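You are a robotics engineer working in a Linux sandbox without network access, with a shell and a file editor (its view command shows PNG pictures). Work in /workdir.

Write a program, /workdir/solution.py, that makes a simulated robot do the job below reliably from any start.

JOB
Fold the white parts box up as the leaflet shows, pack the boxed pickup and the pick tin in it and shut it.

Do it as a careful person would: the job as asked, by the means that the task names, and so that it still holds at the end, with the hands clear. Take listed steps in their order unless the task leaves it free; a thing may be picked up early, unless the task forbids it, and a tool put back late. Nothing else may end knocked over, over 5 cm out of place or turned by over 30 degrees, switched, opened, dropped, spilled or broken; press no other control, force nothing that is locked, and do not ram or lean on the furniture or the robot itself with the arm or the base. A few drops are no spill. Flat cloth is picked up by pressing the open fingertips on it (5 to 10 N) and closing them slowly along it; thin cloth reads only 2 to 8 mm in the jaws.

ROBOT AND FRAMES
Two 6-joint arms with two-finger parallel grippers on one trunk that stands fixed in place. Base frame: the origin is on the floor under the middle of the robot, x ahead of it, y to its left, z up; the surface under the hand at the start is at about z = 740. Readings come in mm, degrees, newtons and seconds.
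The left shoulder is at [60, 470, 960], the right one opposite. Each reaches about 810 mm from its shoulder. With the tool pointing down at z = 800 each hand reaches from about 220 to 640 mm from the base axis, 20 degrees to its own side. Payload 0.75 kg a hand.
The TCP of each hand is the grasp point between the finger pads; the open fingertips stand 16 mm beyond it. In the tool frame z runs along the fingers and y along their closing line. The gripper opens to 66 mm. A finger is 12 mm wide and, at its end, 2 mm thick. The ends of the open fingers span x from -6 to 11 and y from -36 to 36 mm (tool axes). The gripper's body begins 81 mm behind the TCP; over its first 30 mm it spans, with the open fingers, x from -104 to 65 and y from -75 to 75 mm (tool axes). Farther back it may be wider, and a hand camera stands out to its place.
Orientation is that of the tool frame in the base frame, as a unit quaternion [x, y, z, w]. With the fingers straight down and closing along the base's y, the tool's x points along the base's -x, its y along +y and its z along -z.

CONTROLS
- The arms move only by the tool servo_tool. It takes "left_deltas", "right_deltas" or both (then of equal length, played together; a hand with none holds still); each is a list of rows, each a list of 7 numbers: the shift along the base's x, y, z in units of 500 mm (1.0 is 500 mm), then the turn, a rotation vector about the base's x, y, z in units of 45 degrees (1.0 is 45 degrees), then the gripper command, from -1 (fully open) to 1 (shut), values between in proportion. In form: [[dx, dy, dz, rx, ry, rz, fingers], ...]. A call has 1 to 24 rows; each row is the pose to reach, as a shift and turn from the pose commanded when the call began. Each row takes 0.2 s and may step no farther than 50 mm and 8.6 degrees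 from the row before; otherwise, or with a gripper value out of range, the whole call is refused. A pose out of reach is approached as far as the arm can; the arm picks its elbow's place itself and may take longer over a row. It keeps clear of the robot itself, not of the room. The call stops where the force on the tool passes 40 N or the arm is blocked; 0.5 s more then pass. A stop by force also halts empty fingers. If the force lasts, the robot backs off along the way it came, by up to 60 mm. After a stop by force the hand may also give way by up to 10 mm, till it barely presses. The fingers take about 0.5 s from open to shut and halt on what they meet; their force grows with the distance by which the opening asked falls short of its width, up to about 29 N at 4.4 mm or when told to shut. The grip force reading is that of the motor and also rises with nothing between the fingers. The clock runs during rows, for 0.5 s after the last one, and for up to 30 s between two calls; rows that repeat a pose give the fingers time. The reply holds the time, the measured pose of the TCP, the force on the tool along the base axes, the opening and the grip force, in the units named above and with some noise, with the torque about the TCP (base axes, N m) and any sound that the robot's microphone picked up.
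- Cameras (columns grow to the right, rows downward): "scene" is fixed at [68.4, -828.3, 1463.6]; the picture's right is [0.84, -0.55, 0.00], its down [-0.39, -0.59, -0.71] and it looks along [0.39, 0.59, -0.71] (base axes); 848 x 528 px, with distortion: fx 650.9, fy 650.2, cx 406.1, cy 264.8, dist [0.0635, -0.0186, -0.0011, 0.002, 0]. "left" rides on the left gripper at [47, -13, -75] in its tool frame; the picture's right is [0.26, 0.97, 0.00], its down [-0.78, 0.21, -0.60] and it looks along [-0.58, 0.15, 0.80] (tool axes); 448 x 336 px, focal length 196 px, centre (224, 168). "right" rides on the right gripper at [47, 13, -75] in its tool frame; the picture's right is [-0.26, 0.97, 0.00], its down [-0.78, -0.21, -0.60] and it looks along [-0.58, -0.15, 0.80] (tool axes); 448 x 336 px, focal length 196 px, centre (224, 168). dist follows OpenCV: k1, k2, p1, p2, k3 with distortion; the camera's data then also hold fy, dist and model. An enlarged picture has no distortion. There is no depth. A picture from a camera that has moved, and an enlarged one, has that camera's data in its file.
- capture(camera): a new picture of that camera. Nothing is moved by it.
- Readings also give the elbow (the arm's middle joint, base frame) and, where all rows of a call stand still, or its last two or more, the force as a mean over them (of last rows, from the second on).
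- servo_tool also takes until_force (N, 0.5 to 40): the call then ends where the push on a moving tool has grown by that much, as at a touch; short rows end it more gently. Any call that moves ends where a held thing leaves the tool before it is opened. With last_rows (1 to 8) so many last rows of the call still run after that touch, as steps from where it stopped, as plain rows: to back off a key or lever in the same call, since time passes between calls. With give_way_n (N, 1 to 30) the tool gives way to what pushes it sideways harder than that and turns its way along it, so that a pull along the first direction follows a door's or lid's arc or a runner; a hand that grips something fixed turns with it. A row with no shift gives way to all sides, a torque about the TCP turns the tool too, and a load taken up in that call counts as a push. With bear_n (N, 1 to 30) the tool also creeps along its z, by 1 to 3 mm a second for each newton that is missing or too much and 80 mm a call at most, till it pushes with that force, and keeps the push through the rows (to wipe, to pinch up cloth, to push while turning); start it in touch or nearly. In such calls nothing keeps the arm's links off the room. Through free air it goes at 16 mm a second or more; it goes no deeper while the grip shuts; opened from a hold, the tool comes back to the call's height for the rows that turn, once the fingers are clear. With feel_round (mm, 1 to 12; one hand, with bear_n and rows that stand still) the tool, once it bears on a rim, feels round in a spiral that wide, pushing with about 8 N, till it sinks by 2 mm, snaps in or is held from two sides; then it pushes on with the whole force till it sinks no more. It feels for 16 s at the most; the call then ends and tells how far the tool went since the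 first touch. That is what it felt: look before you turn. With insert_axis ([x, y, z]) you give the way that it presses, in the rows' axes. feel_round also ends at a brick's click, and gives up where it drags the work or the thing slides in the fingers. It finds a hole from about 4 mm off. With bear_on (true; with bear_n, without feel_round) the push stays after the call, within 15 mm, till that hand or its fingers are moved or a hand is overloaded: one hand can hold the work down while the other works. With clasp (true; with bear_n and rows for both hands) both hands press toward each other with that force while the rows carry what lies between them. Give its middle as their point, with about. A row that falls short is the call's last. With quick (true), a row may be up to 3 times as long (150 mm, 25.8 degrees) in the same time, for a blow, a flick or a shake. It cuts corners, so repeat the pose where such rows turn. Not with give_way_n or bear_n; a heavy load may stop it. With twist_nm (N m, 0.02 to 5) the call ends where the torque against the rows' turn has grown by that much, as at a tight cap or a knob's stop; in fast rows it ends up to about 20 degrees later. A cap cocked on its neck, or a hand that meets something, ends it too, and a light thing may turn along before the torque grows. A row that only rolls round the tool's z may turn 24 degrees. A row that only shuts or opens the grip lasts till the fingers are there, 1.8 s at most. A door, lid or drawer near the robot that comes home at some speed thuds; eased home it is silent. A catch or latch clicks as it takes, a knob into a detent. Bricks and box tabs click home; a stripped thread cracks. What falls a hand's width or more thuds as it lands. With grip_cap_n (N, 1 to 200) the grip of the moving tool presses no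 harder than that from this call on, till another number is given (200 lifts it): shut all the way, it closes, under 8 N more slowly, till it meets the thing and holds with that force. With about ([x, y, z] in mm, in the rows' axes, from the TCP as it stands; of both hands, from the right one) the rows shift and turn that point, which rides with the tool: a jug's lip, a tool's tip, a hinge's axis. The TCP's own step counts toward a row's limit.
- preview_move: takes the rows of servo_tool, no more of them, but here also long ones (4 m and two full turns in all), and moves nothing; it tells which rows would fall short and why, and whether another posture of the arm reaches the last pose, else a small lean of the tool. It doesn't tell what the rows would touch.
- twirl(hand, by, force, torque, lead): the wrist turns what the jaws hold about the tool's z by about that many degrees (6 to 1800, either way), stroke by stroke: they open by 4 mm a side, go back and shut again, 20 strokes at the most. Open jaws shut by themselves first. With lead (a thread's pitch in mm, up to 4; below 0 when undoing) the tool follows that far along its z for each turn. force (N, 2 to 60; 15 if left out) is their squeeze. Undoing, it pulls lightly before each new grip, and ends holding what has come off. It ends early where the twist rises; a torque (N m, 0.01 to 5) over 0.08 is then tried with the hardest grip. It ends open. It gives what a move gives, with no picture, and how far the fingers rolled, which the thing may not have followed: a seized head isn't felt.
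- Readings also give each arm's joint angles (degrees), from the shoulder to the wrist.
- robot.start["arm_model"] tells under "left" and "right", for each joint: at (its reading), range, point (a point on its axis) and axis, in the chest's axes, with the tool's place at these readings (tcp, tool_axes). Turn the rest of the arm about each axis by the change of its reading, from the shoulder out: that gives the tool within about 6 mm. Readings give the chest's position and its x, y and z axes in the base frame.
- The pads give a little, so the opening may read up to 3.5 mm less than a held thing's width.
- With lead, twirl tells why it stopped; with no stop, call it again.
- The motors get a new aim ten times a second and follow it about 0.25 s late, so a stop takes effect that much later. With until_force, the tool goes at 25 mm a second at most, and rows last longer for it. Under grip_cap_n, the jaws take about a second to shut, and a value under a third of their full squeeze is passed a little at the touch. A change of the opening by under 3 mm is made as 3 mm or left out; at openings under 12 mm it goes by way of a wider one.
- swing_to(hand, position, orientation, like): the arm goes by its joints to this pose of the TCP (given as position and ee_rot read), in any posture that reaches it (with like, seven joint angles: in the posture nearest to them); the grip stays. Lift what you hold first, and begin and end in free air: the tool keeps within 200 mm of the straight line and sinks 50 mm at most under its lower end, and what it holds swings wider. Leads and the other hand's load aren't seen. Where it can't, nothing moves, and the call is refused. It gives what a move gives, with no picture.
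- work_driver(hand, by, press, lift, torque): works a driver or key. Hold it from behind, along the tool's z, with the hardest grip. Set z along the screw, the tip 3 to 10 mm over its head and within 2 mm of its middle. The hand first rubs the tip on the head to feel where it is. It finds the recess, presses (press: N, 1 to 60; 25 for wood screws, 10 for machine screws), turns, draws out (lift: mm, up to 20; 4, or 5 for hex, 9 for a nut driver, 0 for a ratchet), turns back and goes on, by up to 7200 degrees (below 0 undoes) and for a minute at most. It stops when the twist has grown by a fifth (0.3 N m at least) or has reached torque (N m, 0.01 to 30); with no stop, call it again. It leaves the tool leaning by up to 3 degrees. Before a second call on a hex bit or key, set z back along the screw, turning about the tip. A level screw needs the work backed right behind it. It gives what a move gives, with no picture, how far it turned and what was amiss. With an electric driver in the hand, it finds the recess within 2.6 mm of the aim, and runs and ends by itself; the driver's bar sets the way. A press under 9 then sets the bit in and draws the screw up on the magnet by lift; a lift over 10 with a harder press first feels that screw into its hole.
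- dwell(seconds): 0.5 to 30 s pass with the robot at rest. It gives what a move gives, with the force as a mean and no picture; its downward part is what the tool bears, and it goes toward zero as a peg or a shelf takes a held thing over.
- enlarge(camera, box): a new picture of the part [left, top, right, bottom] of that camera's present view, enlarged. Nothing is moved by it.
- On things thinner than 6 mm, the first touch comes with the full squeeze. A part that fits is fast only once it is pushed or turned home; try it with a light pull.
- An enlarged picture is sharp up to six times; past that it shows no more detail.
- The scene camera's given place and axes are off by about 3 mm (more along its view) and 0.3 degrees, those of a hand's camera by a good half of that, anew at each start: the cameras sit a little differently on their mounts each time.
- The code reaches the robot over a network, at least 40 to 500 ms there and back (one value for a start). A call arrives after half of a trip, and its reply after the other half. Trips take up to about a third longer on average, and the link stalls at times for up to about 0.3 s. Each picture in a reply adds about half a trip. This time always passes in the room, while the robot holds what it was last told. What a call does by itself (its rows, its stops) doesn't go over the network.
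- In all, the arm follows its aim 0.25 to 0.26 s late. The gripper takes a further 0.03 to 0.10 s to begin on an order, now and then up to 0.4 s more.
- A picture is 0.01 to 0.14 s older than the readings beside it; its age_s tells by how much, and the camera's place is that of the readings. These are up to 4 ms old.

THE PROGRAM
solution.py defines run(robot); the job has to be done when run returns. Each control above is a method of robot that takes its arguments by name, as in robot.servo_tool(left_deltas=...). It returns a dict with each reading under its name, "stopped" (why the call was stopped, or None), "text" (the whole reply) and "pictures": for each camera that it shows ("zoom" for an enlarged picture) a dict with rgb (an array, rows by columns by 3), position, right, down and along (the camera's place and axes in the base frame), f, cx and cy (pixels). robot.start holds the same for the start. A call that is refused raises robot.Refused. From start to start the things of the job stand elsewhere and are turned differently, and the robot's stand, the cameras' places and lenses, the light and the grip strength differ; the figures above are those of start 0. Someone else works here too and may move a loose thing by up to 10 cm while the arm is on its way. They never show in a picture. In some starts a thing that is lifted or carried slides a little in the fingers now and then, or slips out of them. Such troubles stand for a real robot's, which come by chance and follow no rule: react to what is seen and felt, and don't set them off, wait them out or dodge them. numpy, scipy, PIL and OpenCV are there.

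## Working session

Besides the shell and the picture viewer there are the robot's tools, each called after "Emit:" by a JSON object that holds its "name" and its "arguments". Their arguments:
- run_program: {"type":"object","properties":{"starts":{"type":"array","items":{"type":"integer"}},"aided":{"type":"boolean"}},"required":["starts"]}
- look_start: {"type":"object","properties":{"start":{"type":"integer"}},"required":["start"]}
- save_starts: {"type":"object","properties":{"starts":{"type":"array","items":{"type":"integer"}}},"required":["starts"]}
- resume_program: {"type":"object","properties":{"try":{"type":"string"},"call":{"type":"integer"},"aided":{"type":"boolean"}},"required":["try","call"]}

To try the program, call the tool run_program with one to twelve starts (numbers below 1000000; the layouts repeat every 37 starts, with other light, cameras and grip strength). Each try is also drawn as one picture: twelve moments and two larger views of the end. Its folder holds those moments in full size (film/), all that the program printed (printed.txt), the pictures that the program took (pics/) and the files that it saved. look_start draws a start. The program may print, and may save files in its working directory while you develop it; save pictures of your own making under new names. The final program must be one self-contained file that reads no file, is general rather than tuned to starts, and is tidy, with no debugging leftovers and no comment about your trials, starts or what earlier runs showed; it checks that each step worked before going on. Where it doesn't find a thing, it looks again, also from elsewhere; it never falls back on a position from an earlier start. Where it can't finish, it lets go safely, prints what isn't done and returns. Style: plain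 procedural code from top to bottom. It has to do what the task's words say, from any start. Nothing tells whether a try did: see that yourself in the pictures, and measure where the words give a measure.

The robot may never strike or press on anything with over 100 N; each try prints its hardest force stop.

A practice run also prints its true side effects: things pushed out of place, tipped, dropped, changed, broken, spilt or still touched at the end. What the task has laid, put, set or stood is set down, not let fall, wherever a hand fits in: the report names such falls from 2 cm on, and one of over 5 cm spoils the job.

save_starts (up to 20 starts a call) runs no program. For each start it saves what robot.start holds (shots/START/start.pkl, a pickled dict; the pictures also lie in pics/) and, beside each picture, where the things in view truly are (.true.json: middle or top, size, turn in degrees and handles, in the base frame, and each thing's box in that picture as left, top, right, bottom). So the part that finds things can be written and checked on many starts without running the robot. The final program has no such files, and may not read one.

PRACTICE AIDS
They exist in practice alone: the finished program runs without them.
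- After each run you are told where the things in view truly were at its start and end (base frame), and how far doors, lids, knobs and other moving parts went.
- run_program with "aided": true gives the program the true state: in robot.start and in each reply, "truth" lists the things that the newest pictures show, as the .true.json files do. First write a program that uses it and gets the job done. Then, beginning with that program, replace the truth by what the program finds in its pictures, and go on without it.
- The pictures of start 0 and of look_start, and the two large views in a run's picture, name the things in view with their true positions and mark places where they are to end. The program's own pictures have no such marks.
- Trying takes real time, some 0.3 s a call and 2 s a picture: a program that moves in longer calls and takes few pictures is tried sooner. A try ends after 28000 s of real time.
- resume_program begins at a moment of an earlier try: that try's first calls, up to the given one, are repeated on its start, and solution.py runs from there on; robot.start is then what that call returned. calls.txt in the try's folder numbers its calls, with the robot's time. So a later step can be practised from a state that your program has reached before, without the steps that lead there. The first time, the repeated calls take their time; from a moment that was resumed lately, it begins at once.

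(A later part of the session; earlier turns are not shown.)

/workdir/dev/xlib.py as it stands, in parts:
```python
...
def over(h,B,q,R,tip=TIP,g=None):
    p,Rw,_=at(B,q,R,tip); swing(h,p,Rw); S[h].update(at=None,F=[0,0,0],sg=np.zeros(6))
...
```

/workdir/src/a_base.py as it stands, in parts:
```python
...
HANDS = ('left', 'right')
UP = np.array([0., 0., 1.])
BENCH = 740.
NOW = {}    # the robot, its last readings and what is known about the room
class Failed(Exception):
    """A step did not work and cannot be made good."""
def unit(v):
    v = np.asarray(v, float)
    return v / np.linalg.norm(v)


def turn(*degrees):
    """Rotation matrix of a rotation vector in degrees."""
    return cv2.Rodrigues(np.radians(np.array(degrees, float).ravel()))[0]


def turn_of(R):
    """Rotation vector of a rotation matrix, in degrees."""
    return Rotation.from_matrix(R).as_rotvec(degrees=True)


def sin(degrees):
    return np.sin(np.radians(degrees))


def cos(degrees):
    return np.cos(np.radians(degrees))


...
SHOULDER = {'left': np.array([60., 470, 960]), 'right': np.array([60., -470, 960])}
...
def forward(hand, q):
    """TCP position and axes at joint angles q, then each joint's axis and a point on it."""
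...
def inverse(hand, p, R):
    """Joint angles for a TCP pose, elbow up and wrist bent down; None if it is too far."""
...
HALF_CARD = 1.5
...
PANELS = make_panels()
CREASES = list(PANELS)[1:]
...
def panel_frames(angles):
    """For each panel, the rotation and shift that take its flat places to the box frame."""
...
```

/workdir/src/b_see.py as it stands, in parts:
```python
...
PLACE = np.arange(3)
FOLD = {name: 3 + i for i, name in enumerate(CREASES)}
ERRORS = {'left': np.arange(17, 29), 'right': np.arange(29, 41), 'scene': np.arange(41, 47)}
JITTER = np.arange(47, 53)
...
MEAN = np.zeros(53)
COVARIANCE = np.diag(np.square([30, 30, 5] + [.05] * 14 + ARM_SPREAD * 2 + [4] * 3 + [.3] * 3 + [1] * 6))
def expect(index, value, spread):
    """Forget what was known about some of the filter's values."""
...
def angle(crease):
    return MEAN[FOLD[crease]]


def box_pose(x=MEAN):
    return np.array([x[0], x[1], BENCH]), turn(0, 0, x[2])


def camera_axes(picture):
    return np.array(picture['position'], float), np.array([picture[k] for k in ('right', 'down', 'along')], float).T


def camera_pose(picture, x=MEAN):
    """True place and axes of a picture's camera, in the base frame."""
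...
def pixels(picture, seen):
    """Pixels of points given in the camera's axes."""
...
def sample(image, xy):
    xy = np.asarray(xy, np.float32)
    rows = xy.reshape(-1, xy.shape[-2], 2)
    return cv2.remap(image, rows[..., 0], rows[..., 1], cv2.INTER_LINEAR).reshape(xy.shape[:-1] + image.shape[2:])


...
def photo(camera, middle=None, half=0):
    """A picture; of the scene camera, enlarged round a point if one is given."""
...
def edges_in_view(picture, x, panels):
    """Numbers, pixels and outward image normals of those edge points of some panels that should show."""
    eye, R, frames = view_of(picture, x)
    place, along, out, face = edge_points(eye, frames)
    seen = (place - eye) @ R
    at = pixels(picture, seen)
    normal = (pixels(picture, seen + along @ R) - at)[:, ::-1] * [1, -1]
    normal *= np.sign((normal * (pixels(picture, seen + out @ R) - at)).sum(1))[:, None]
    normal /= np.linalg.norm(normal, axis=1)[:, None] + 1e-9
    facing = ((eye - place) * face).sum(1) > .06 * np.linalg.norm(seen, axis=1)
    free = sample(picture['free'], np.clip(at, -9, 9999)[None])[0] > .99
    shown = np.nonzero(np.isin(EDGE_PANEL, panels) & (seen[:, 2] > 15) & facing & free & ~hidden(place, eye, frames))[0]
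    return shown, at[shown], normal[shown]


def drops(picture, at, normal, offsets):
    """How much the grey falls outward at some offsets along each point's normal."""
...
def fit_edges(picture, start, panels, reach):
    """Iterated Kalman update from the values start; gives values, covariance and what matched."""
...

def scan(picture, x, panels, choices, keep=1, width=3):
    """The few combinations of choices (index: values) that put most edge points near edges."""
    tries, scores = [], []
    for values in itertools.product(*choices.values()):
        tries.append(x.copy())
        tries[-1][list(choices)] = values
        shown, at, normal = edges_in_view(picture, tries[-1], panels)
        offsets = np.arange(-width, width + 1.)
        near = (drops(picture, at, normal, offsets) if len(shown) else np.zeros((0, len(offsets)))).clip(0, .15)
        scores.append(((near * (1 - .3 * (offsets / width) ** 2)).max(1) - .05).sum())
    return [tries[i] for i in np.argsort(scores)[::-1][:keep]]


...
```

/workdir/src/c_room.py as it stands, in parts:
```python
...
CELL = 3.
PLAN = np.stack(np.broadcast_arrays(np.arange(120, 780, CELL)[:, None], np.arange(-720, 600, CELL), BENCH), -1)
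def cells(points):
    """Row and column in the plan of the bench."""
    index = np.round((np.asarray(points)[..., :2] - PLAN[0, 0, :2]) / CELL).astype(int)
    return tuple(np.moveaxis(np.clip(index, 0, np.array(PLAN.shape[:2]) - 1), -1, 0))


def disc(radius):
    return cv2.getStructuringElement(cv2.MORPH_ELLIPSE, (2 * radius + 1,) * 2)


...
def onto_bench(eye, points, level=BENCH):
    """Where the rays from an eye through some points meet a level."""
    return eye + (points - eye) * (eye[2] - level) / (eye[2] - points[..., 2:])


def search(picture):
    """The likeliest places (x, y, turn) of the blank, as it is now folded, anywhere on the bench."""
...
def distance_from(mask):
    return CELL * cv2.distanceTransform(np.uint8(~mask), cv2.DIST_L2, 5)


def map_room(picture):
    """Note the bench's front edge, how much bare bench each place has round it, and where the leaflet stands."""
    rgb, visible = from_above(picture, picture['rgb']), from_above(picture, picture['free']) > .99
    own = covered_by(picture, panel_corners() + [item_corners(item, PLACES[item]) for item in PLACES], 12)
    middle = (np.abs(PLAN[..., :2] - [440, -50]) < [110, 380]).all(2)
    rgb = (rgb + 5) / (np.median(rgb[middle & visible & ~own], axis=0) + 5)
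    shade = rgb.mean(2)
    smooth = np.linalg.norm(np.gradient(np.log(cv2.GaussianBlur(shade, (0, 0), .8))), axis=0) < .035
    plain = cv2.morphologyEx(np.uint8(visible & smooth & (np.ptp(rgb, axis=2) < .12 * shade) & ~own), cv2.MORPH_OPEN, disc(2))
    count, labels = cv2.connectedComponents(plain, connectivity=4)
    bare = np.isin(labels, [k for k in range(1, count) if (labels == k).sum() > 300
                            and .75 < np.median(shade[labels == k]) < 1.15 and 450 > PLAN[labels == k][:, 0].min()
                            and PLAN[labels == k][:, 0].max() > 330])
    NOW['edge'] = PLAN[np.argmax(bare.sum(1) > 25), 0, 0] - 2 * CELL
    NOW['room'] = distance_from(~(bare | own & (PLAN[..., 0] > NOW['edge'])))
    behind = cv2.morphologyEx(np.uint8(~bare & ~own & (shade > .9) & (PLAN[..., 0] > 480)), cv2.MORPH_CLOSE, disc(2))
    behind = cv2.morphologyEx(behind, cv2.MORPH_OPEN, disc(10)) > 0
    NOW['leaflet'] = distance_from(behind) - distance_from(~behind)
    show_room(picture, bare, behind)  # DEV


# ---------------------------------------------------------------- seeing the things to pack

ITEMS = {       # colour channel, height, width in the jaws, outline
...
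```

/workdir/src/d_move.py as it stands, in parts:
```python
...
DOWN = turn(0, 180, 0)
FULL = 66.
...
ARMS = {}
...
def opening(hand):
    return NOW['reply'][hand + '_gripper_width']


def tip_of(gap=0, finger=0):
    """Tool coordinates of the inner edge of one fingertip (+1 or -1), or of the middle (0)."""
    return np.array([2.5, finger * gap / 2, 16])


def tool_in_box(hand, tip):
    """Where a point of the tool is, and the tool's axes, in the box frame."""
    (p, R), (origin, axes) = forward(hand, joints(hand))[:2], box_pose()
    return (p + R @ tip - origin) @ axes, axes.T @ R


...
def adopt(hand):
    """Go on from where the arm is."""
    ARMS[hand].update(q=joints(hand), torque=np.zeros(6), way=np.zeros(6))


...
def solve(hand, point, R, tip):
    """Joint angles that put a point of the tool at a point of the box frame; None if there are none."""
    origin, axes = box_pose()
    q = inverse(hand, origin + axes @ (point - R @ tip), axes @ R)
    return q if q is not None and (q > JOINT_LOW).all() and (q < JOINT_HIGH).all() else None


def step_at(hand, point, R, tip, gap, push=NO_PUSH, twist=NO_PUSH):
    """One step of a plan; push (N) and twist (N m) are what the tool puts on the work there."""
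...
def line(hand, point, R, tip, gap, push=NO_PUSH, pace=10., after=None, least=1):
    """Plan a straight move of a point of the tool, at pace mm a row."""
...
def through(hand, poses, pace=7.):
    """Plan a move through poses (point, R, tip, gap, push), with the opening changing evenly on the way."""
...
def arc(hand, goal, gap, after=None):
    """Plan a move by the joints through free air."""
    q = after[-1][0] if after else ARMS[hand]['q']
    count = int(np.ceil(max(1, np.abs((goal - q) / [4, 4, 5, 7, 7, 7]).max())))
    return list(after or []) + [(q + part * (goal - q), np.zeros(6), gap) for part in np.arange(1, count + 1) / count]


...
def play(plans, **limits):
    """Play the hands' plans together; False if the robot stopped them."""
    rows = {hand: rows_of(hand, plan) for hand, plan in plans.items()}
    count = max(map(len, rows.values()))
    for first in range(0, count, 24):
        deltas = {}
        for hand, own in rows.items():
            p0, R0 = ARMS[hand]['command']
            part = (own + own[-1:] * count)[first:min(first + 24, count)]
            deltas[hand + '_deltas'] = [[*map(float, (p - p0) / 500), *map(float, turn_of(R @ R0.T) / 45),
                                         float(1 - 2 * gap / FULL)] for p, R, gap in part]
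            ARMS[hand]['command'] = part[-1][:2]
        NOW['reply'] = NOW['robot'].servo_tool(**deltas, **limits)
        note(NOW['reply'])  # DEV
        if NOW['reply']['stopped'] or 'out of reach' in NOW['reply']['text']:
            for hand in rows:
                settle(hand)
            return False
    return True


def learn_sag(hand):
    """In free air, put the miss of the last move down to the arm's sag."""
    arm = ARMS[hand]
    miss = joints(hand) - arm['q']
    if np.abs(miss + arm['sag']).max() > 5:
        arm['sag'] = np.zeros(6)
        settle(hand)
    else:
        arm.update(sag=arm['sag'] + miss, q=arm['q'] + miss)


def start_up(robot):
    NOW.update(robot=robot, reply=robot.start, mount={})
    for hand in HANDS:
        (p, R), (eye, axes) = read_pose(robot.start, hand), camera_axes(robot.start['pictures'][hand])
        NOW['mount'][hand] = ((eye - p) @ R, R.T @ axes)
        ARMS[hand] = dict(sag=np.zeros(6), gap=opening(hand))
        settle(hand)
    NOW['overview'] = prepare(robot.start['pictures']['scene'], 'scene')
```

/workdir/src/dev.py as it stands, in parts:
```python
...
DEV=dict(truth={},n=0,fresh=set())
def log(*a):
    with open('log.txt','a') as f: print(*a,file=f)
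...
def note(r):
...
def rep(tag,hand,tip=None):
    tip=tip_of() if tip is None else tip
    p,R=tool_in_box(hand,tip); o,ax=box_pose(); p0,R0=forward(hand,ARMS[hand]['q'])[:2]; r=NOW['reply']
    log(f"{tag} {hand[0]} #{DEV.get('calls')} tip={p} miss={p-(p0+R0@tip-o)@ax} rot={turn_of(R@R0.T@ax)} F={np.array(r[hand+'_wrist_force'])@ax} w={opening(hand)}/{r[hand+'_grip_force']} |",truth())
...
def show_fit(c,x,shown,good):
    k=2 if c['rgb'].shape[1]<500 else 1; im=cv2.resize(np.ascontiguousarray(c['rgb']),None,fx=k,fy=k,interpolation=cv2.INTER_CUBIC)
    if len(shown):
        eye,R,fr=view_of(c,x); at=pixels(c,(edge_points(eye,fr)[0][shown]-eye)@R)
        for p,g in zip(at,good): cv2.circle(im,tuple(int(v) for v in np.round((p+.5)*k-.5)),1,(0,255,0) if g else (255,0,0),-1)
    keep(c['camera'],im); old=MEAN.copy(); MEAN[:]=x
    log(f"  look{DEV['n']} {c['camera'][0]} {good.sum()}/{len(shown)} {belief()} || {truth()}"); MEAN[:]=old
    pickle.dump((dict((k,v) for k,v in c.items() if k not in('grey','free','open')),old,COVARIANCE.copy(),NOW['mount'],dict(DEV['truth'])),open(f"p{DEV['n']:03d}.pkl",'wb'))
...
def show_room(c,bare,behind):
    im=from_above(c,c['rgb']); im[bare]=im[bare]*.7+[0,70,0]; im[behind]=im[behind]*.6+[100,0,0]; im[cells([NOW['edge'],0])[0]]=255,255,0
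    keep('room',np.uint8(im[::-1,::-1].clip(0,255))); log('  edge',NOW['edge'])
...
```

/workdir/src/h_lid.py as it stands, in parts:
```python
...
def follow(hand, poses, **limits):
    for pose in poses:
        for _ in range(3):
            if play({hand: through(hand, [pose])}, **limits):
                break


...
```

View /tmp/m0.png

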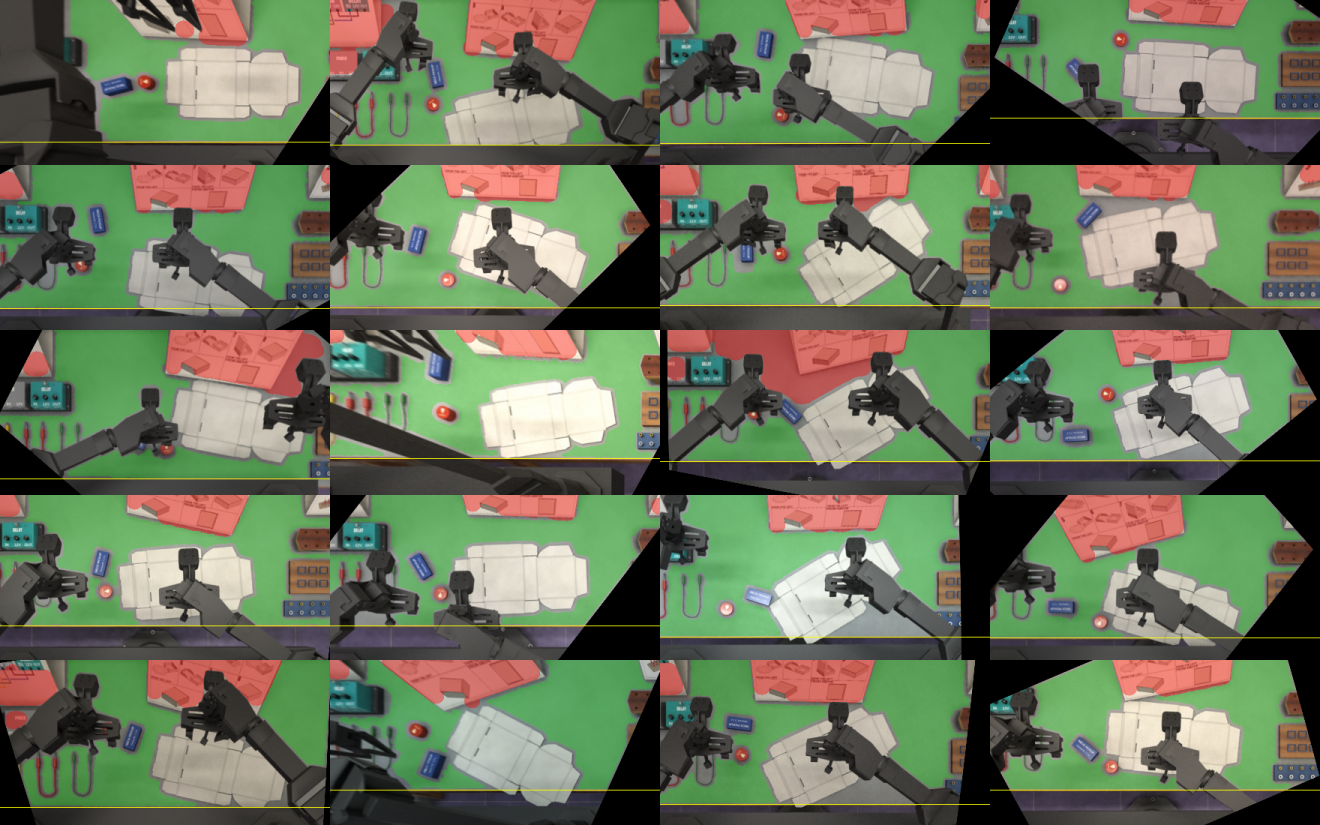

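```bash
cd /workdir/src; python3 - <<'E'
s=open('c_room.py').read()
a=s.index("    count, labels = cv2.connectedComponents"); b=s.index("    show_room(")
s=s[:a]+'''    count, labels = cv2.connectedComponents(plain, connectivity=4)
    patches = [labels == k for k in range(1, count)]
    patches = [patch for patch in patches if patch.sum() > 300 and .75 < np.median(shade[patch]) < 1.13]
    bare = np.any([patch for patch in patches if PLAN[patch][:, 0].max() > 330 and PLAN[patch][:, 0].min() < 520], axis=0)
    NOW['edge'] = PLAN[np.argmax(bare.sum(1) > 25), 0, 0] - 2 * CELL
    NOW['room'] = distance_from(~(bare | own & (PLAN[..., 0] > NOW['edge'])))
    bright = np.uint8(~np.any(patches, axis=0) & ~own & (shade > .9) & (PLAN[..., 0] > 480))
    bright = cv2.morphologyEx(cv2.morphologyEx(bright, cv2.MORPH_CLOSE, disc(2)), cv2.MORPH_OPEN, disc(6))
    behind = np.zeros_like(bright)
    for outline in cv2.findContours(bright, cv2.RETR_EXTERNAL, cv2.CHAIN_APPROX_SIMPLE)[0]:
        if cv2.contourArea(outline) > 1000:
            cv2.fillConvexPoly(behind, cv2.convexHull(outline), 1)
    NOW['leaflet'] = np.minimum(distance_from(behind > 0), 999) - distance_from(behind == 0)
'''+s[b:].replace("show_room(picture, bare, behind)","show_room(picture, bare, behind > 0)")
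open('c_room.py','w').write(s)

s=open('b_see.py').read()
a=s.index("    normal *= np.sign((normal * (pixels"); b=s.index("    free = sample(picture['free'], np.clip")
s=s[:a]+'''    cut_shows = ((eye - place) * out).sum(1) > .2 * np.linalg.norm(seen, axis=1)
    normal *= np.sign((normal * (pixels(picture, seen + (out - cut_shows[:, None] * face) @ R) - at)).sum(1))[:, None]
    normal /= np.linalg.norm(normal, axis=1)[:, None] + 1e-9
    facing = cut_shows | (((eye - place) * face).sum(1) > .06 * np.linalg.norm(seen, axis=1))
'''+s[b:]
a=s.index("def scan(")
s=s[:a]+'''def support(picture, x, panels, width):
    """By how much the edge points of some panels that lie near an edge outweigh those that do not."""
    shown, at, normal = edges_in_view(picture, x, panels)
    offsets = np.arange(-width, width + 1.)
    near = (drops(picture, at, normal, offsets) if len(shown) else np.zeros((0, len(offsets)))).clip(0, .15)
    return ((near * (1 - .3 * (offsets / width) ** 2)).max(1) - .05).sum()


def scan(pictures, panels, choices, width):
    """The filter's values with all combinations of some choices (index: values), the best supported first."""
    tries = [MEAN.copy() for _ in itertools.product(*choices.values())]
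    for x, values in zip(tries, itertools.product(*choices.values())):
        x[list(choices)] = values
    return sorted(tries, key=lambda x: .01 * np.abs(x - MEAN).sum() - sum(support(p, x, panels, width) for p in pictures))


def update(picture, panels, moved):
    """Correct the filter by some panels in a picture; False, with nothing changed, if they do not fit it."""
    camera, starts = picture['camera'], [MEAN]
    expect(JITTER, 0, [.3] * 3 + [.02] * 3 if camera == 'scene' else [.4] * 3 + [.12] * 3)
    wrist = ERRORS[camera][3:6]
    if camera != 'scene' and COVARIANCE[wrist[0], wrist[0]] > 2:
        starts = scan([picture], panels, dict(zip(wrist, [range(-8, 9, 2)] * 2 + [(-5, 0, 5)])), 5)[:4]
    elif moved > 3:
        steps = np.arange(-round(moved / 2.5), round(moved / 2.5) + 1) * 5.
        starts += scan([picture], panels, {0: MEAN[0] + steps, 1: MEAN[1] + steps}, 4)[:2]
    x, covariance, shown, good = max((fit_edges(picture, start, panels, 12 if moved else 5) for start in starts),
                                     key=lambda fit: fit[3].sum())
    show_fit(picture, x, shown, good, moved)  # DEV
    fits = good.sum() >= max(30, .45 * len(shown))
    if fits:
        MEAN[:], COVARIANCE[:] = x, covariance
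    return fits


def carried_by(crease):
    """A crease's panel and all panels that hang on it."""
    return [crease] + [name for child in CREASES if PANELS[child][0] == crease for name in carried_by(child)]


def look(pictures, moved=1., unsure=None):
    """Correct the filter by some pictures; False if the blank fits none of them.
    The blank may have moved by some mm, and unsure gives the least and most that some creases may be at."""
    unsure = unsure or {}
    keep_look(pictures, moved, unsure)  # DEV
    drift = np.r_[moved, moved, moved / 3, [.4] * 14, ([.03] * 6 + [0] * 6) * 2, [0] * 12]
    COVARIANCE[:] += np.diag(np.square(drift))
    sure = [name for name in PANELS if not any(name in carried_by(crease) for crease in unsure)]
    fits = False
    for picture in pictures:
        fits |= update(picture, sure, min(moved, 3) if fits else moved)
    if fits and unsure:
        for crease in sorted(unsure, key=CREASES.index):
            lower = [name for other in carried_by(crease)[1:] if other in unsure for name in carried_by(other)]
            own = [name for name in carried_by(crease) if name not in lower] + lower * (crease in ('back', 'lid'))
            x = scan(pictures, own, {FOLD[crease]: np.arange(unsure[crease][0], unsure[crease][1] + 1, 2.)}, 3)[0]
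            expect(FOLD[crease], x[FOLD[crease]], 5)
        for picture in pictures:
            update(picture, list(PANELS), 0)
    done_look(fits, unsure)  # DEV
    return fits


'''
s=s.replace('''def box_pose(x=MEAN):''','''def doubt(crease):
    return np.sqrt(COVARIANCE[FOLD[crease], FOLD[crease]])


def box_pose(x=MEAN):''')
open('b_see.py','w').write(s)

s=open('d_move.py').read()
s=s.replace('''        note(NOW['reply'])  # DEV
''','''        note(NOW['reply'])  # DEV
        NOW['clicks'] += NOW['reply']['text'].count('click')
''').replace("NOW.update(robot=robot, reply=robot.start, mount={})","NOW.update(robot=robot, reply=robot.start, mount={}, clicks=0)")
s=s.replace('''def learn_sag(hand):''','''def follow(hand, poses, pace=7., **limits):
    """Move through poses one call at a time, going on where a panel slips off a finger."""
    for pose in poses:
        for _ in range(3):
            if play({hand: through(hand, [pose], pace)}, **limits):
                break
            if 'left the tool' not in str(NOW['reply']['stopped']):
                raise Failed(f'the {hand} hand was stopped')
        rep('    .', hand, pose[2])  # DEV


def learn_sag(hand):''')
open('d_move.py','w').write(s)
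E
cat > e_plan.py <<'E'
# ---------------------------------------------------------------- choosing poses

ROBOT_PLATE = (178., 850.)      # the robot's own base plate reaches to this x and this z
HAND_SHAPE = np.array(          # balls round the gripper, tool frame: x, y, z, radius
    [(0, y, z, 24) for y in (-54, -27, 0, 27, 54) for z in (-100, -125)]
    + [(0, 0, z, 38) for z in (-140, -170, -200)]
    + [(-85, 0, -110, 32), (-85, 0, -135, 32), (-50, 0, -130, 22), (50, 0, -80, 26)], float)
FRONTWARD = np.array([0., 1., 0.])
SIDEWAYS = [(abs(sideways) / 3, (finger, sideways)) for finger in (1, -1) for sideways in range(-30, 31, 10)]


def leaning(out, finger, lean=0., sideways=0.):
    """Tool axes that close along out, with one finger away from it and the hand leaning toward it."""
    upright = np.array([np.cross(finger * out, UP), -finger * out, -UP]).T
    return turn(lean * np.cross(UP, out)) @ turn(sideways * out) @ upright


def hand_balls(hand, q, gap):
    """Middles (base frame) and radii of balls round the hand and forearm, then round the fingers."""
    p, R, _, points = forward(hand, q)
    fingers = [(0, side * (gap / 2 + .2 * back), 16 - back, 4 + .3 * back) for side in (1, -1) for back in (10, 35, 60)]
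    shape = np.vstack([HAND_SHAPE, fingers])
    forearm = np.linspace(points[3], points[2], 7)[1:]
    return np.vstack([forearm, p + shape[:, :3] @ R.T]), np.r_[np.full(6, 34.), shape[:, 3]]


def card_distance(points, frames):
    """Distance of points of the box frame from the nearest panel."""
    nearest = np.full(len(points), np.inf)
    for name, (R, shift) in frames.items():
        own, poly = (points - shift) @ R, np.array(PANELS[name][3])
        beside = np.maximum(np.maximum(poly.min(0) - own[:, :2], own[:, :2] - poly.max(0)), 0)
        nearest = np.minimum(nearest, np.sqrt((beside ** 2).sum(1) + own[:, 2] ** 2))
    return nearest


def clearance(hand, q, gap, frames):
    """How far a hand keeps from the other, the robot's plate, the card and the leaflet, which leans back."""
    balls, radii = hand_balls(hand, q, gap)
    other = HANDS[hand == 'left']
    others, other_radii = hand_balls(other, ARMS[other]['q'], ARMS[other]['gap'])
    apart = (np.linalg.norm(balls[:, None] - others, axis=2) - radii[:, None] - other_radii).min() - 10
    as_read = hand_balls(hand, q - MEAN[ERRORS[hand][:6]], gap)[0]
    plate = np.linalg.norm(np.maximum(np.minimum(balls, as_read)[:, [0, 2]] - ROBOT_PLATE, 0), axis=1)
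    body = in_box(balls[:-6])
    card = np.minimum(card_distance(body, frames), body[:, 2]) - radii[:-6]
    leaflet = np.maximum(NOW['leaflet'][cells(balls)] + .25 * (balls[:, 2] - BENCH), balls[:, 2] - BENCH - 280)
    return min(apart, (plate - radii).min(), card.min() + 5, (leaflet - radii).min())


def ease(hand, q, gap, frames):
    """How far a pose keeps from the joints' limits and from all around it, roughly in mm."""
    if q is None:
        return -99.
    limits = min(2 * (67 - q[1]), q[2] - 28, q[4] - 10, 2 * (122 - q[4]), 110 - abs(q[3]), 172 - abs(q[5]))
    return limits if limits < 0 else min(limits, clearance(hand, q, gap, frames))


def easiest(hand, options, poses_of, frames=None):
    """Of (cost, option) pairs, the margin and option whose poses (point, R, tip, gap) are easiest for the arm."""
    frames, best = frames or panel_frames(MEAN[3:17]), (-np.inf, -99., None)
    for cost, option in sorted(options, key=lambda pair: pair[0]):
        if 25 - cost > best[0]:
            margin = min(25, *(ease(hand, solve(hand, *pose[:3]), pose[3], frames) for pose in poses_of(option)))
            score = margin - cost - 100 * (margin < 0)
            best = max(best, (score, margin, option), key=lambda entry: entry[0])
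    return best[1:]


def choose(hand, options, poses_of, frames=None):
    margin, option = easiest(hand, options, poses_of, frames)
    log(f'  choose {hand} margin {margin:.0f}', option if len(str(option)) < 30 else '')  # DEV
    if margin < 0:
        raise Failed(f'the {hand} hand has no room for its work')
    return option


def homeward(hand, point):
    return unit((in_box(SHOULDER[hand]) - point) * [1, 1, 0])


def postures(hand, point, yaws=range(-180, 180, 30)):
    """Tool axes, with a cost, that point down or lean back toward the hand's own shoulder."""
    axis = np.cross(UP, homeward(hand, point))
    return [(lean / 6 + abs(off) / 30 + abs(yaw) / 180, turn(lean * turn(0, 0, off) @ axis) @ turn(0, 0, yaw) @ DOWN)
            for lean in (0, 12, 24, 36, 48) for off in ((0, -35, 35) if lean else (0,)) for yaw in yaws]


# ---------------------------------------------------------------- getting about

def above(hand, point, R, tip, height):
    """The point at some height over another, drawn in toward the shoulder as far as the arm needs."""
    for back in range(0, 200, 10):
        top = np.r_[point[:2], max(point[2], height)] + back * homeward(hand, point)
        q = solve(hand, top, R, tip)
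        if q is not None and q[2] > 24:
            return top
    raise Failed(f'the {hand} hand cannot get over its work')


def rise(hand, height):
    """Plan a move straight up, if the fingertips are lower than a height."""
    point, R = tool_in_box(hand, tip_of())
    if ARMS[hand]['torque'].any():
        adopt(hand)
    if point[2] > height - 10:
        return []
    return line(hand, above(hand, point, R, tip_of(), height), R, tip_of(), ARMS[hand]['gap'], pace=25)


def flight(hand, goal, gap, height):
    """Plan the lowest clear way to the joint angles that goal gives for a height."""
    frames, ways = panel_frames(MEAN[3:17]), []
    for extra in (0, 40, 80, 130, 190):
        start = rise(hand, height + extra)
        plan = arc(hand, goal(height + extra), gap, start)
        ways.append((min(clearance(hand, q, gap, frames) for q, _, _ in plan[len(start):]), plan))
        if ways[-1][0] > 3:
            break
    if len(ways) > 1: log('  flight', hand, [round(w[0]) for w in ways])  # DEV
    return max(ways, key=lambda way: way[0])[1]


def glide(hand, plan):
    if not play({hand: plan}):
        raise Failed(f'the {hand} hand was stopped on its way')
    learn_sag(hand)


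def fly(hand, point, R, tip, gap, height=95., check=False):
    """Go to a pose in free air, over anything lower than a height; check has the hand look before it sinks."""
    glide(hand, flight(hand, lambda height: solve(hand, above(hand, point, R, tip, height), R, tip), gap, height))
    if check:
        watch(hand)
    top = above(hand, point, R, tip, min(height, point[2] + 50))
    plan = line(hand, top, R, tip, gap, pace=25) if tool_in_box(hand, tip)[0][2] > top[2] + 10 else []
    if np.linalg.norm(tool_in_box(hand, tip)[0] - point) > 5 or plan:
        glide(hand, line(hand, point, R, tip, gap, pace=20, after=plan))


def choose_parking(hand):
    """Turn the resting arm as far outward as it takes to clear the scene camera's view of the bench."""
    eye, scored = camera_pose(NOW['overview'])[0], []
    for outward in range(0, 121, 20):
        spin = turn(0, 0, outward * np.sign(SHOULDER[hand][1]))
        q = inverse(hand, SHOULDER[hand] + spin @ [240, 0, -10], spin @ DOWN)
        p, _, _, points = forward(hand, q)
        arm = np.vstack([np.linspace(a, b, 8) for a, b in zip(points[1:4], [points[2], points[3], p])])
        inside = ([300, 500] - np.abs(onto_bench(eye, arm)[:, :2] - [430, -30])).min(1)
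        scored.append((inside.clip(0, 100).sum() + outward, outward, q))
    ARMS[hand]['parked'] = min(scored)[2]


def park(*hands, height=110.):
    for hand in hands:
        if np.abs(ARMS[hand]['q'] - ARMS[hand]['parked']).max() > 6:
            glide(hand, flight(hand, lambda _: ARMS[hand]['parked'], FULL, height))


def lowest_tip(R):
    """The corner of the closed fingertips that meets a level face first."""
    return tip_of() - np.clip(R[2] * [40, 14, 0], [-6, -2, 0], [6, 2, 0])


def touch_down(hand, point, R, tip, gap, force, check=True):
    """Set a point of the tool on the work from above and press on it."""
    fly(hand, point + 16 * UP, R, tip, gap, check=check)
    glide(hand, line(hand, point + 6 * UP, R, tip, gap, pace=4))
    plan = line(hand, point, R, tip, gap, pace=3)
    if not play({hand: line(hand, point, R, tip, gap, push=-force * UP, after=plan)}):
        raise Failed(f'the {hand} hand was stopped as it pressed')


def holds(hand, spots):
    """Ways to press on some spots of the blank, given best first, with the hand leaning to its own side."""
    origin, axes = box_pose()
    return [(4 * rank + abs(lean - 24) / 6 + abs(yaw) / 180,
             (np.r_[spot, 2 * HALF_CARD], turn(0, 0, yaw) @ turn(0, way * lean, 0) @ DOWN))
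            for rank, spot in enumerate(spots) if (origin + axes[:, :2] @ spot)[0] > NOW['edge'] + 20
            for yaw in range(-180, 180, 20) for lean in (12, 24, 36, 45) for way in (1, -1)
            if way * sin(yaw + MEAN[2]) * SHOULDER[hand][1] > 250]


def hold_down(hand, spots):
    """Hold the blank on the bench with both fingertips of the open hand."""
    point, R = choose(hand, holds(hand, spots), lambda option: [(*option, tip_of(), FULL)])
    touch_down(hand, point, R, lowest_tip(R), FULL, 15)


def lift_off(*hands):
    """Take the pressure off first, so that nothing is dragged, then rise."""
    plans = {}
    for hand in hands:
        point, R = tool_in_box(hand, tip_of())
        plans[hand] = line(hand, point + 2 * UP, R, tip_of(), ARMS[hand]['gap'])
        plans[hand] = line(hand, point + 12 * UP, R, tip_of(), ARMS[hand]['gap'], after=plans[hand])
    play(plans)


# ---------------------------------------------------------------- looking

def close_up():
    origin, axes = box_pose()
    return photo('scene', origin + axes @ [0, -70, 0], 230)


def watch(hand):
    """Make sure, from where the hand is, that the blank is where it was."""
    before = MEAN[PLACE].copy()
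    if not (look([photo(hand)], 2) or look([close_up()], 6)) or np.abs(MEAN[PLACE] - before).max() > 14:
        raise Failed('the box is not where it was')


def view_from(hand, point, yaw=0., lean=0.):
    """A picture from the hand, held about so with its fingertips at a point; None if it cannot get there."""
    options = [(cost + abs(turn_of(R @ DOWN.T)[2] - yaw) / 10 + abs(np.degrees(np.arccos(-R[2, 2])) - lean) / 2, R)
               for cost, R in postures(hand, point)]
    margin, R = easiest(hand, options, lambda R: [(point, R, tip_of(), FULL)])
    if margin > 0:
        fly(hand, point, R, tip_of(), FULL)
        return photo(hand)


def views(*spots):
    """Pictures of the bench: the scene camera's, then the hands' from high over some spots (hand, x, y)."""
    park(*HANDS)
    yield photo('scene')
    for hand, x, y in spots:
        picture = view_from(hand, in_box([x, y, BENCH + 230]))
        if picture:
            yield picture
        park(hand)


def find_blank(moved=8., unsure=None):
    """Look for the blank where it should be, then all over the bench."""
    if moved and look([close_up()], moved, unsure):
        return
    for picture in views(('right', 380, -200), ('left', 380, 50), ('right', 380, -350)):
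        for place in search(picture):
            expect(PLACE, place, [30, 30, 5])
            if look([picture], 1, unsure):
                look([close_up()], 3)
                return
    raise Failed('the box is nowhere to be seen')


def measure(hand, **unsure):
    """See where some creases have come to rest; each is given as (least, likeliest, most)."""
    for crease, (_, likeliest, _) in unsure.items():
        MEAN[FOLD[crease]] = likeliest
    unsure = {crease: (least, most) for crease, (least, _, most) in unsure.items()}
    if not look([close_up(), photo(hand)], 6, unsure):
        find_blank(0, unsure)


def calibrate(hand):
    """Find the arm's joint and camera errors from views of the flat blank."""
    side, seen = (1 if hand == 'left' else -1), 0
    for height, v, lean, yaw in ((170, 90, 12, 0), (70, 70, 0, 60), (70, 70, 12, -60), (70, 50, 36, 0), (70, 90, 24, 30)):
        spots = [np.array([u, side * (v + more), height]) for more in (0, 70, 140) for u in (-30., 40.)]
        picture = next(filter(None, (view_from(hand, spot, side * yaw, lean) for spot in spots)), None)
        seen += bool(picture) and look([picture])
    park(hand)
    if seen < 3:
        raise Failed(f'the {hand} hand cannot see the blank')


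E
cat > f_fold.py <<'E'
# ---------------------------------------------------------------- sliding the blank

def slide(goal):
    """Press closed fingertips on the blank and slide it toward a place (x, y, turn); turning takes both hands."""
    shift, spin = np.r_[goal[:2] - MEAN[:2], 0] @ turn(0, 0, MEAN[2]), np.clip(goal[2] - MEAN[2], -35, 35)
    front = [(0, 110), (0, 165), (55, 110), (55, 165)] if angle('front') + angle('top') < 5 else []

    def grip(hand, spots):
        return easiest(hand, holds(hand, spots), lambda option: [
            (point, option[1], tip_of(), 0) for point in (option[0], turn(0, 0, spin) @ option[0] + shift)])

    grips = {'left': grip('left', front + [(0, 20), (35, 20)]), 'right': grip('right', [(0, -210), (0, -160), (35, -210)])}
    if abs(spin) < 2.5 or min(margin for margin, _ in grips.values()) < 3:
        spin = 0.
        grips = {'right': grip('right', [(0, -20), (35, -20), (0, -160)])}
        if grips['right'][0] < 3:
            grips = {'left': grip('left', [(0, -20), (35, -20)] + front)}
    log('  slide', MEAN[:3], goal, {hand: round(grip[0]) for hand, grip in grips.items()})  # DEV
    count, plans = int(max(2, (np.linalg.norm(shift) + 4 * abs(spin)) / 8)), {}
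    for hand, (margin, hold) in grips.items():
        if margin < 0:
            raise Failed('no hand can slide the box')
        park(*(other for other in HANDS if other not in grips))
        touch_down(hand, *hold, lowest_tip(hold[1]), 0, 9)
    for hand, (_, (point, R)) in grips.items():
        path = [turn(0, 0, part * spin) @ point + part * shift for part in np.linspace(0, 1, count + 1)]
        plans[hand] = [step_at(hand, b, R, lowest_tip(R), 0, 4 * unit(b - a) - 9 * UP) for a, b in zip(path, path[1:])]
        plans[hand].append(step_at(hand, path[-1], R, lowest_tip(R), 0, -9 * UP))
    play(plans)
    lift_off(*grips)
    MEAN[PLACE] = goal[0], goal[1], MEAN[2] + spin


def bring_to(y, x=390.):
    """Slide the blank, square and well on the bench, to where the next folds are in reach."""
    goal = np.array([max(x, NOW['edge'] + 98), y, 0])
    for _ in range(7):
        if (np.abs(goal - MEAN[PLACE]) < [9, 15, 4]).all():
            return
        slide(goal)
        park(*HANDS)
        find_blank()
    raise Failed('the box does not slide to its place')


# ---------------------------------------------------------------- folding with one hand
# One fingertip presses on the card inside a crease. The other takes the panel by its cut edge,
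# and the hand rolls about the first. Card springs back to about 0.6 of a fold, so it takes a
# few bites, and the last one folds the panel far over.

PINCHES = {     # crease: a point on it, the way out from it, the panel's width
    'far side': ((86.5, -15), (1, 0), 51.7), 'near side': ((-86.5, -15), (-1, 0), 51.7),
    'far wing': ((82.5, -222), (1, 0), 44.), 'near wing': ((-82.5, -222), (-1, 0), 44.),
    'flap': ((0, -287), (0, -1), 44.7), 'top': ((0, 132.5), (0, 1), 56.8)}


def bite(hand, crease, fold, overfold):
    """Roll up a panel that stands at the angle fold, a high one to overfold; gives where it should come to rest."""
    hinge, out, width = PINCHES[crease]
    out = np.r_[out, 0.]
    reach, depth = width * cos(fold) + HALF_CARD * sin(fold), max(0, width * sin(fold) - 3)
    spare = 5 if fold < 55 else 9
    inset = np.clip(FULL - spare - reach, 5, 8 if fold < 10 else 45)
    most = min(42, np.degrees(np.arctan2(27, inset)))
    anchor = np.r_[hinge, 2 * HALF_CARD] - inset * out
    gap = min(FULL, inset + reach + spare)

    def sticking(roll):
        """The panel's angle while its edge stays on the finger where it was taken."""
        return roll + np.degrees(np.arcsin(min(.95, (depth + inset * sin(roll)) / width)))

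    def span(roll, fold):
        """The opening at which the outer finger holds the panel at an angle."""
        if fold - roll < 90:
            return width * cos(fold - roll) + HALF_CARD * sin(fold - roll) + inset * cos(roll) - 3 * sin(roll)
        return (HALF_CARD + inset * sin(fold) + 3.3 * cos(fold)) / sin(fold - roll)

    def pose(option, roll, gap):
        finger, sideways = option
        tip = tip_of(gap, finger) + [6 * finger * np.sign(sideways), 0, 0]
        return anchor, leaning(out, finger, -roll, sideways), tip, gap

    def steps(stages, squeeze):
        return {hand: [step_at(hand, *pose(option, roll, gap)[:3], max(0, gap - squeeze), -17 * UP) for roll, gap in stages]}

    rolling = [(roll, span(roll, sticking(roll))) for roll in np.linspace(3, most, 9)]
    while -width * cos(overfold) > inset - 2 + (width * sin(overfold) - HALF_CARD) * sin(most) / cos(most):
        overfold -= 1
    closing = [(most, gap) for gap in np.linspace(rolling[-1][1], span(most, overfold), 9)[1:]] if fold > 32 else []
    option = choose(hand, SIDEWAYS, lambda option: [pose(option, *stage) for stage in [(0, gap)] + rolling[2::2] + closing[-1:]])
    tilt = -2.8 if fold < 4 else 0
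    touch_down(hand, *pose(option, tilt, gap), 17)
    rep(f'bite {crease} {fold:.0f}', hand, pose(option, 0, gap)[2])  # DEV
    if not closing:
        play(steps([(tilt, inset + reach)], FULL), grip_cap_n=8.5)
        log(f'  gripped {opening(hand)} expected {inset + reach:.1f}')  # DEV
        play(steps(rolling, FULL))
    elif play(steps([(0, inset + reach)] + rolling, 2), grip_cap_n=10):
        play(steps(closing, 2), grip_cap_n=18)
    rep(f'done inset {inset:.0f}', hand, pose(option, 0, opening(hand))[2])  # DEV
    gap = min(FULL, opening(hand) + 2)
    anchor, R = tool_in_box(hand, pose(option, 0, gap)[2])
    plan = [step_at(hand, anchor, R, pose(option, 0, gap)[2], gap, -5 * UP)
            for gap in np.linspace(gap, FULL, 2 + int((FULL - gap) / 7))[1:]]
    tip = pose(option, 0, FULL)[2]
    plan = line(hand, anchor + 3 * UP, R, tip, FULL, after=plan + plan[-1:])
    away = above(hand, anchor - 45 * R[:, 2] + 45 * UP, R, tip, 0)
    play({hand: line(hand, away, R, tip, FULL, pace=20, after=plan)})
    return max(fold, .6 * (overfold if closing else sticking(most)) - 6)


def fold_up(hand, crease, goal, overfold, y, x=390.):
    """Bite after bite, till the panel rests at the goal's angle or higher."""
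    for _ in range(8):
        if angle(crease) >= goal:
            return
        bring_to(y, x)
        fold = angle(crease)
        rest = bite(hand, crease, fold, overfold)
        ears = {ear: (-26, angle(ear), 4) for ear in carried_by(crease)[1:] if rest > 60}
        measure(hand, **{crease: (max(fold - 15, -2), rest, rest + 14)}, **ears)
    raise Failed(f'the {crease} does not stay up')


def curl_inner_wall():
    """Two bites bend the inner wall up far enough for a fingertip to get under it."""
    for _ in range(5):
        fold = angle('top') + angle('inner')
        if fold >= 13:
            return
        bring_to(FRONT_WORK)
        bite('left', 'top', fold, 100)
        expect(FOLD['top'], 4 if fold < 4 else 9, .5)
        measure('left', inner=(-10, angle('top'), 30))
    raise Failed('the inner wall does not come up')


# ---------------------------------------------------------------- folding with both hands

def press_side(hand, side):
    """Closed fingertips press a standing side wall far over, so that it springs back to upright."""
    s = 1 if side == 'far' else -1
    inward = np.array([-s, 0, 0.])

    def pose(R, fold, force):
        along, across = sin(fold) * UP - cos(fold) * inward, sin(fold) * inward + cos(fold) * UP
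        return np.array([s * 86.5, -15, HALF_CARD]) + 43 * along - HALF_CARD * across, R, tip_of(), 0, force * across

    start = min(52, angle(side + ' side') - 18)
    options = [(abs(lean) / 3 + abs(back) / 3, turn(lean, 0, 0) @ turn(0, back, 0) @ turn(0, 0, yaw) @ DOWN)
               for lean in (0, 12, 24) for back in (0, -12) for yaw in (90, -90)]
    R = choose(hand, options, lambda R: [pose(R, fold, 0)[:4] for fold in (start, 170)])
    fly(hand, *pose(R, start, 0)[:4], check=True)
    play({hand: through(hand, [pose(R, *stage) for stage in ((70, 0), (90, .5), (110, 1.5), (130, 2.5), (145, 4))])})
    for stage in ((152, 6), (158, 9), (162, 12), (165, 15), (168, 18), (171, 21)):
        free = play({hand: through(hand, [pose(R, *stage)])})
        rep(f'press {side} {stage}', hand)  # DEV
        if not free or tool_in_box(hand, tip_of())[0][2] < 24:
            break
    play({hand: through(hand, [pose(R, *stage) for stage in ((150, 2), (130, 1), (110, 0), (90, 0), (65, 0))])})
    play({hand: rise(hand, 95)})
    measure(hand, **{side + ' side': (68, 88, 96)}, **{f'{side} {end} ear': (-28, -20, 2) for end in ('front', 'back')})


def fold_ear(hand, side, end):
    """Low down, the outer finger sweeps an ear in; then the inner one pinches it flat to the side wall."""
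    s, e = (1 if side == 'far' else -1), (1 if end == 'front' else -1)
    inward, onward = np.array([-s, 0, 0.]), np.array([0, e, 0.])
    ear = f'{side} {end} ear'

    def pose(option, outer, fold, gap, force=0.):
        """One finger's corner on the ear's outer face; the inner one has the other outside the wall."""
        finger, lean = option
        along, across = sin(fold) * inward + cos(fold) * onward, cos(fold) * inward - sin(fold) * onward
        point = np.array([s * 86.5, e * 79, 9.5 + 15 * sin(lean)]) + 44 * along - HALF_CARD * across
        gap += 0 if outer else 44 * sin(fold)
        R = leaning(inward, finger, -4 if outer else 4, -s * e * -lean)
        tip = tip_of(gap, finger if outer else -finger) - [6 * np.sign(onward @ R[:, 0]), 0, 0]
        return point, R, tip, gap, force * across

    sweep = [(True, min(angle(ear), 0) - 24, 44), (True, 0, 36, .5)] + [(True, fold, 30, 1.2) for fold in range(20, 101, 20)]
    sweep += [(True, fold, 30) for fold in (80, 55, 30)]
    pinch = [(False, max(angle(ear), 50) - 25, 17)] + [(False, fold, 9, 1) for fold in (60, 80, 100)]
    pinch += [(False, 120, 6), (False, 140, 4), (False, 158, 2), (False, 175, 0), (False, 176, 0), (False, 177, 0)]
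    pinch += [(False, 150, 8), (False, 120, 12), (False, 95, 14), (False, 70, 15)]
    stroke = sweep if angle(ear) < 42 else pinch
    options = [(abs(lean - 20) / 2, (finger, lean)) for finger in (1, -1) for lean in (12, 20, 28)]
    option = choose(hand, options, lambda option: [pose(option, *stage)[:4] for stage in stroke[::3]])
    fly(hand, *pose(option, *stroke[0])[:4], height=80, check=True)
    for first in range(1, len(stroke), 3):
        for _ in range(2):
            if play({hand: through(hand, [pose(option, *stage) for stage in stroke[first:first + 3]])}, grip_cap_n=15):
                break
            if first > 6:
                break
        rep(ear, hand, pose(option, *stroke[first:first + 3][-1])[2])  # DEV
    play({hand: rise(hand, 95)})
    wall = {side + ' side': (76, angle(side + ' side'), 92)}
    measure(hand, **wall, **{ear: (-24, 53, 70) if stroke is sweep else (30, 95, 104)})


def roll_front(hand):
    """A fingertip raises the front wall and rolls the inner wall over it, while the other backs the front."""
    def pose(option, folds, along, force=0., off=0.):
        finger, sideways = option
        axes, shift = panel_frames(np.r_[folds, np.zeros(11)])['inner']
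        point = axes @ [0, 139.5 + along, -HALF_CARD] + shift + off * FRONTWARD
        across, up = 83.1 - point[1], point[2] - 14
        if folds[0] < 90:
            lean, gap = np.interp(folds[0], [0, 60], [42, 55]), np.interp(folds[0], [15, 75], [0, FULL])
        else:
            lean, gap = np.clip(np.degrees(np.arctan2(up, across)), 0, 55), min(FULL, np.hypot(up, across))
        return point, leaning(FRONTWARD, finger, lean, sideways), tip_of(gap, finger), gap, force * axes[:, 2]

    now = (angle('front'), angle('top'), angle('inner'))
    stages = [(now, 36, 0, 32), (now, 36, .5, 8)] + [((front, 28, 24), 36, 1.2) for front in range(15, 76, 15) if front > now[0]]
    stages += [((90, 38, 26), 37, 2), ((90, 54, 30), 38, 2), ((90, 68, 34), 39, 2), ((90, 78, 42), 41, 1)]
    stages += [((90, 84, 52), 43), ((90, 86, 64), 44), ((90, 80, 81), 44), ((90, 66, 104), 44), ((90, 58, 121), 44)]
    option = choose(hand, SIDEWAYS, lambda option: [pose(option, *stage)[:4] for stage in stages[::3]])
    fly(hand, *pose(option, *stages[0])[:4], check=True)
    follow(hand, [pose(option, *stage) for stage in stages[1:]], grip_cap_n=200)
    point, R = np.array([0, 78.5, 13]), pose(option, *stages[-1])[1]
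    for _ in range(4):
        play({hand: line(hand, point, R, tip_of(), 0, least=10)})
        rep('pinch', hand)  # DEV
    pinched = opening(hand) < 9.5
    play({hand: line(hand, point, R, tip_of(), 30, least=3)})
    play({hand: rise(hand, 95)})
    return pinched


def lock_front(hand):
    """Press on the top of the double wall till both of its tabs have clicked into their slots."""
    for u in (0, 47, -47):
        if NOW['clicks'] < 2:
            point = np.array([u, 76.5, 55.])
            R = choose(hand, postures(hand, point, (-90, 90)), lambda R: [(point, R, tip_of(), 0)])
            touch_down(hand, point, R, lowest_tip(R), 0, 3)
            follow(hand, [(point, R, lowest_tip(R), 0, -force * UP) for force in (7, 11, 15, 18)])
            lift_off(hand)
    return NOW['clicks'] >= 2


E
sed -i 's/-s \* e \* -lean/s * e * lean/' f_fold.py
python3 - <<'E'
s=open('b_see.py').read()
s=s.replace('''def camera_axes(picture):''','''def in_box(points):
    origin, axes = box_pose()
    return (np.asarray(points, float) - origin) @ axes


def camera_axes(picture):''')
open('b_see.py','w').write(s)
# check the ear axes against the old expression
exec(open('a_base.py').read())
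def leaning(out, finger, lean=0., sideways=0.):
    upright = np.array([np.cross(finger * out, UP), -finger * out, -UP]).T
    return turn(lean * np.cross(UP, out)) @ turn(sideways * out) @ upright
for s in (1,-1):
  for e in (1,-1):
    inward, onward = np.array([-s, 0, 0.]), np.array([0, e, 0.]); lean=20; finger=1
    R = turn(4 * np.cross(inward, UP)) @ turn(lean * np.cross(UP, onward)) @ np.array([np.cross(finger * inward, UP), -finger * inward, -UP]).T
    print(abs(R-leaning(inward,finger,-4,s*e*lean)).max())
E
```

```text
0.0
0.0
0.0
0.0
```

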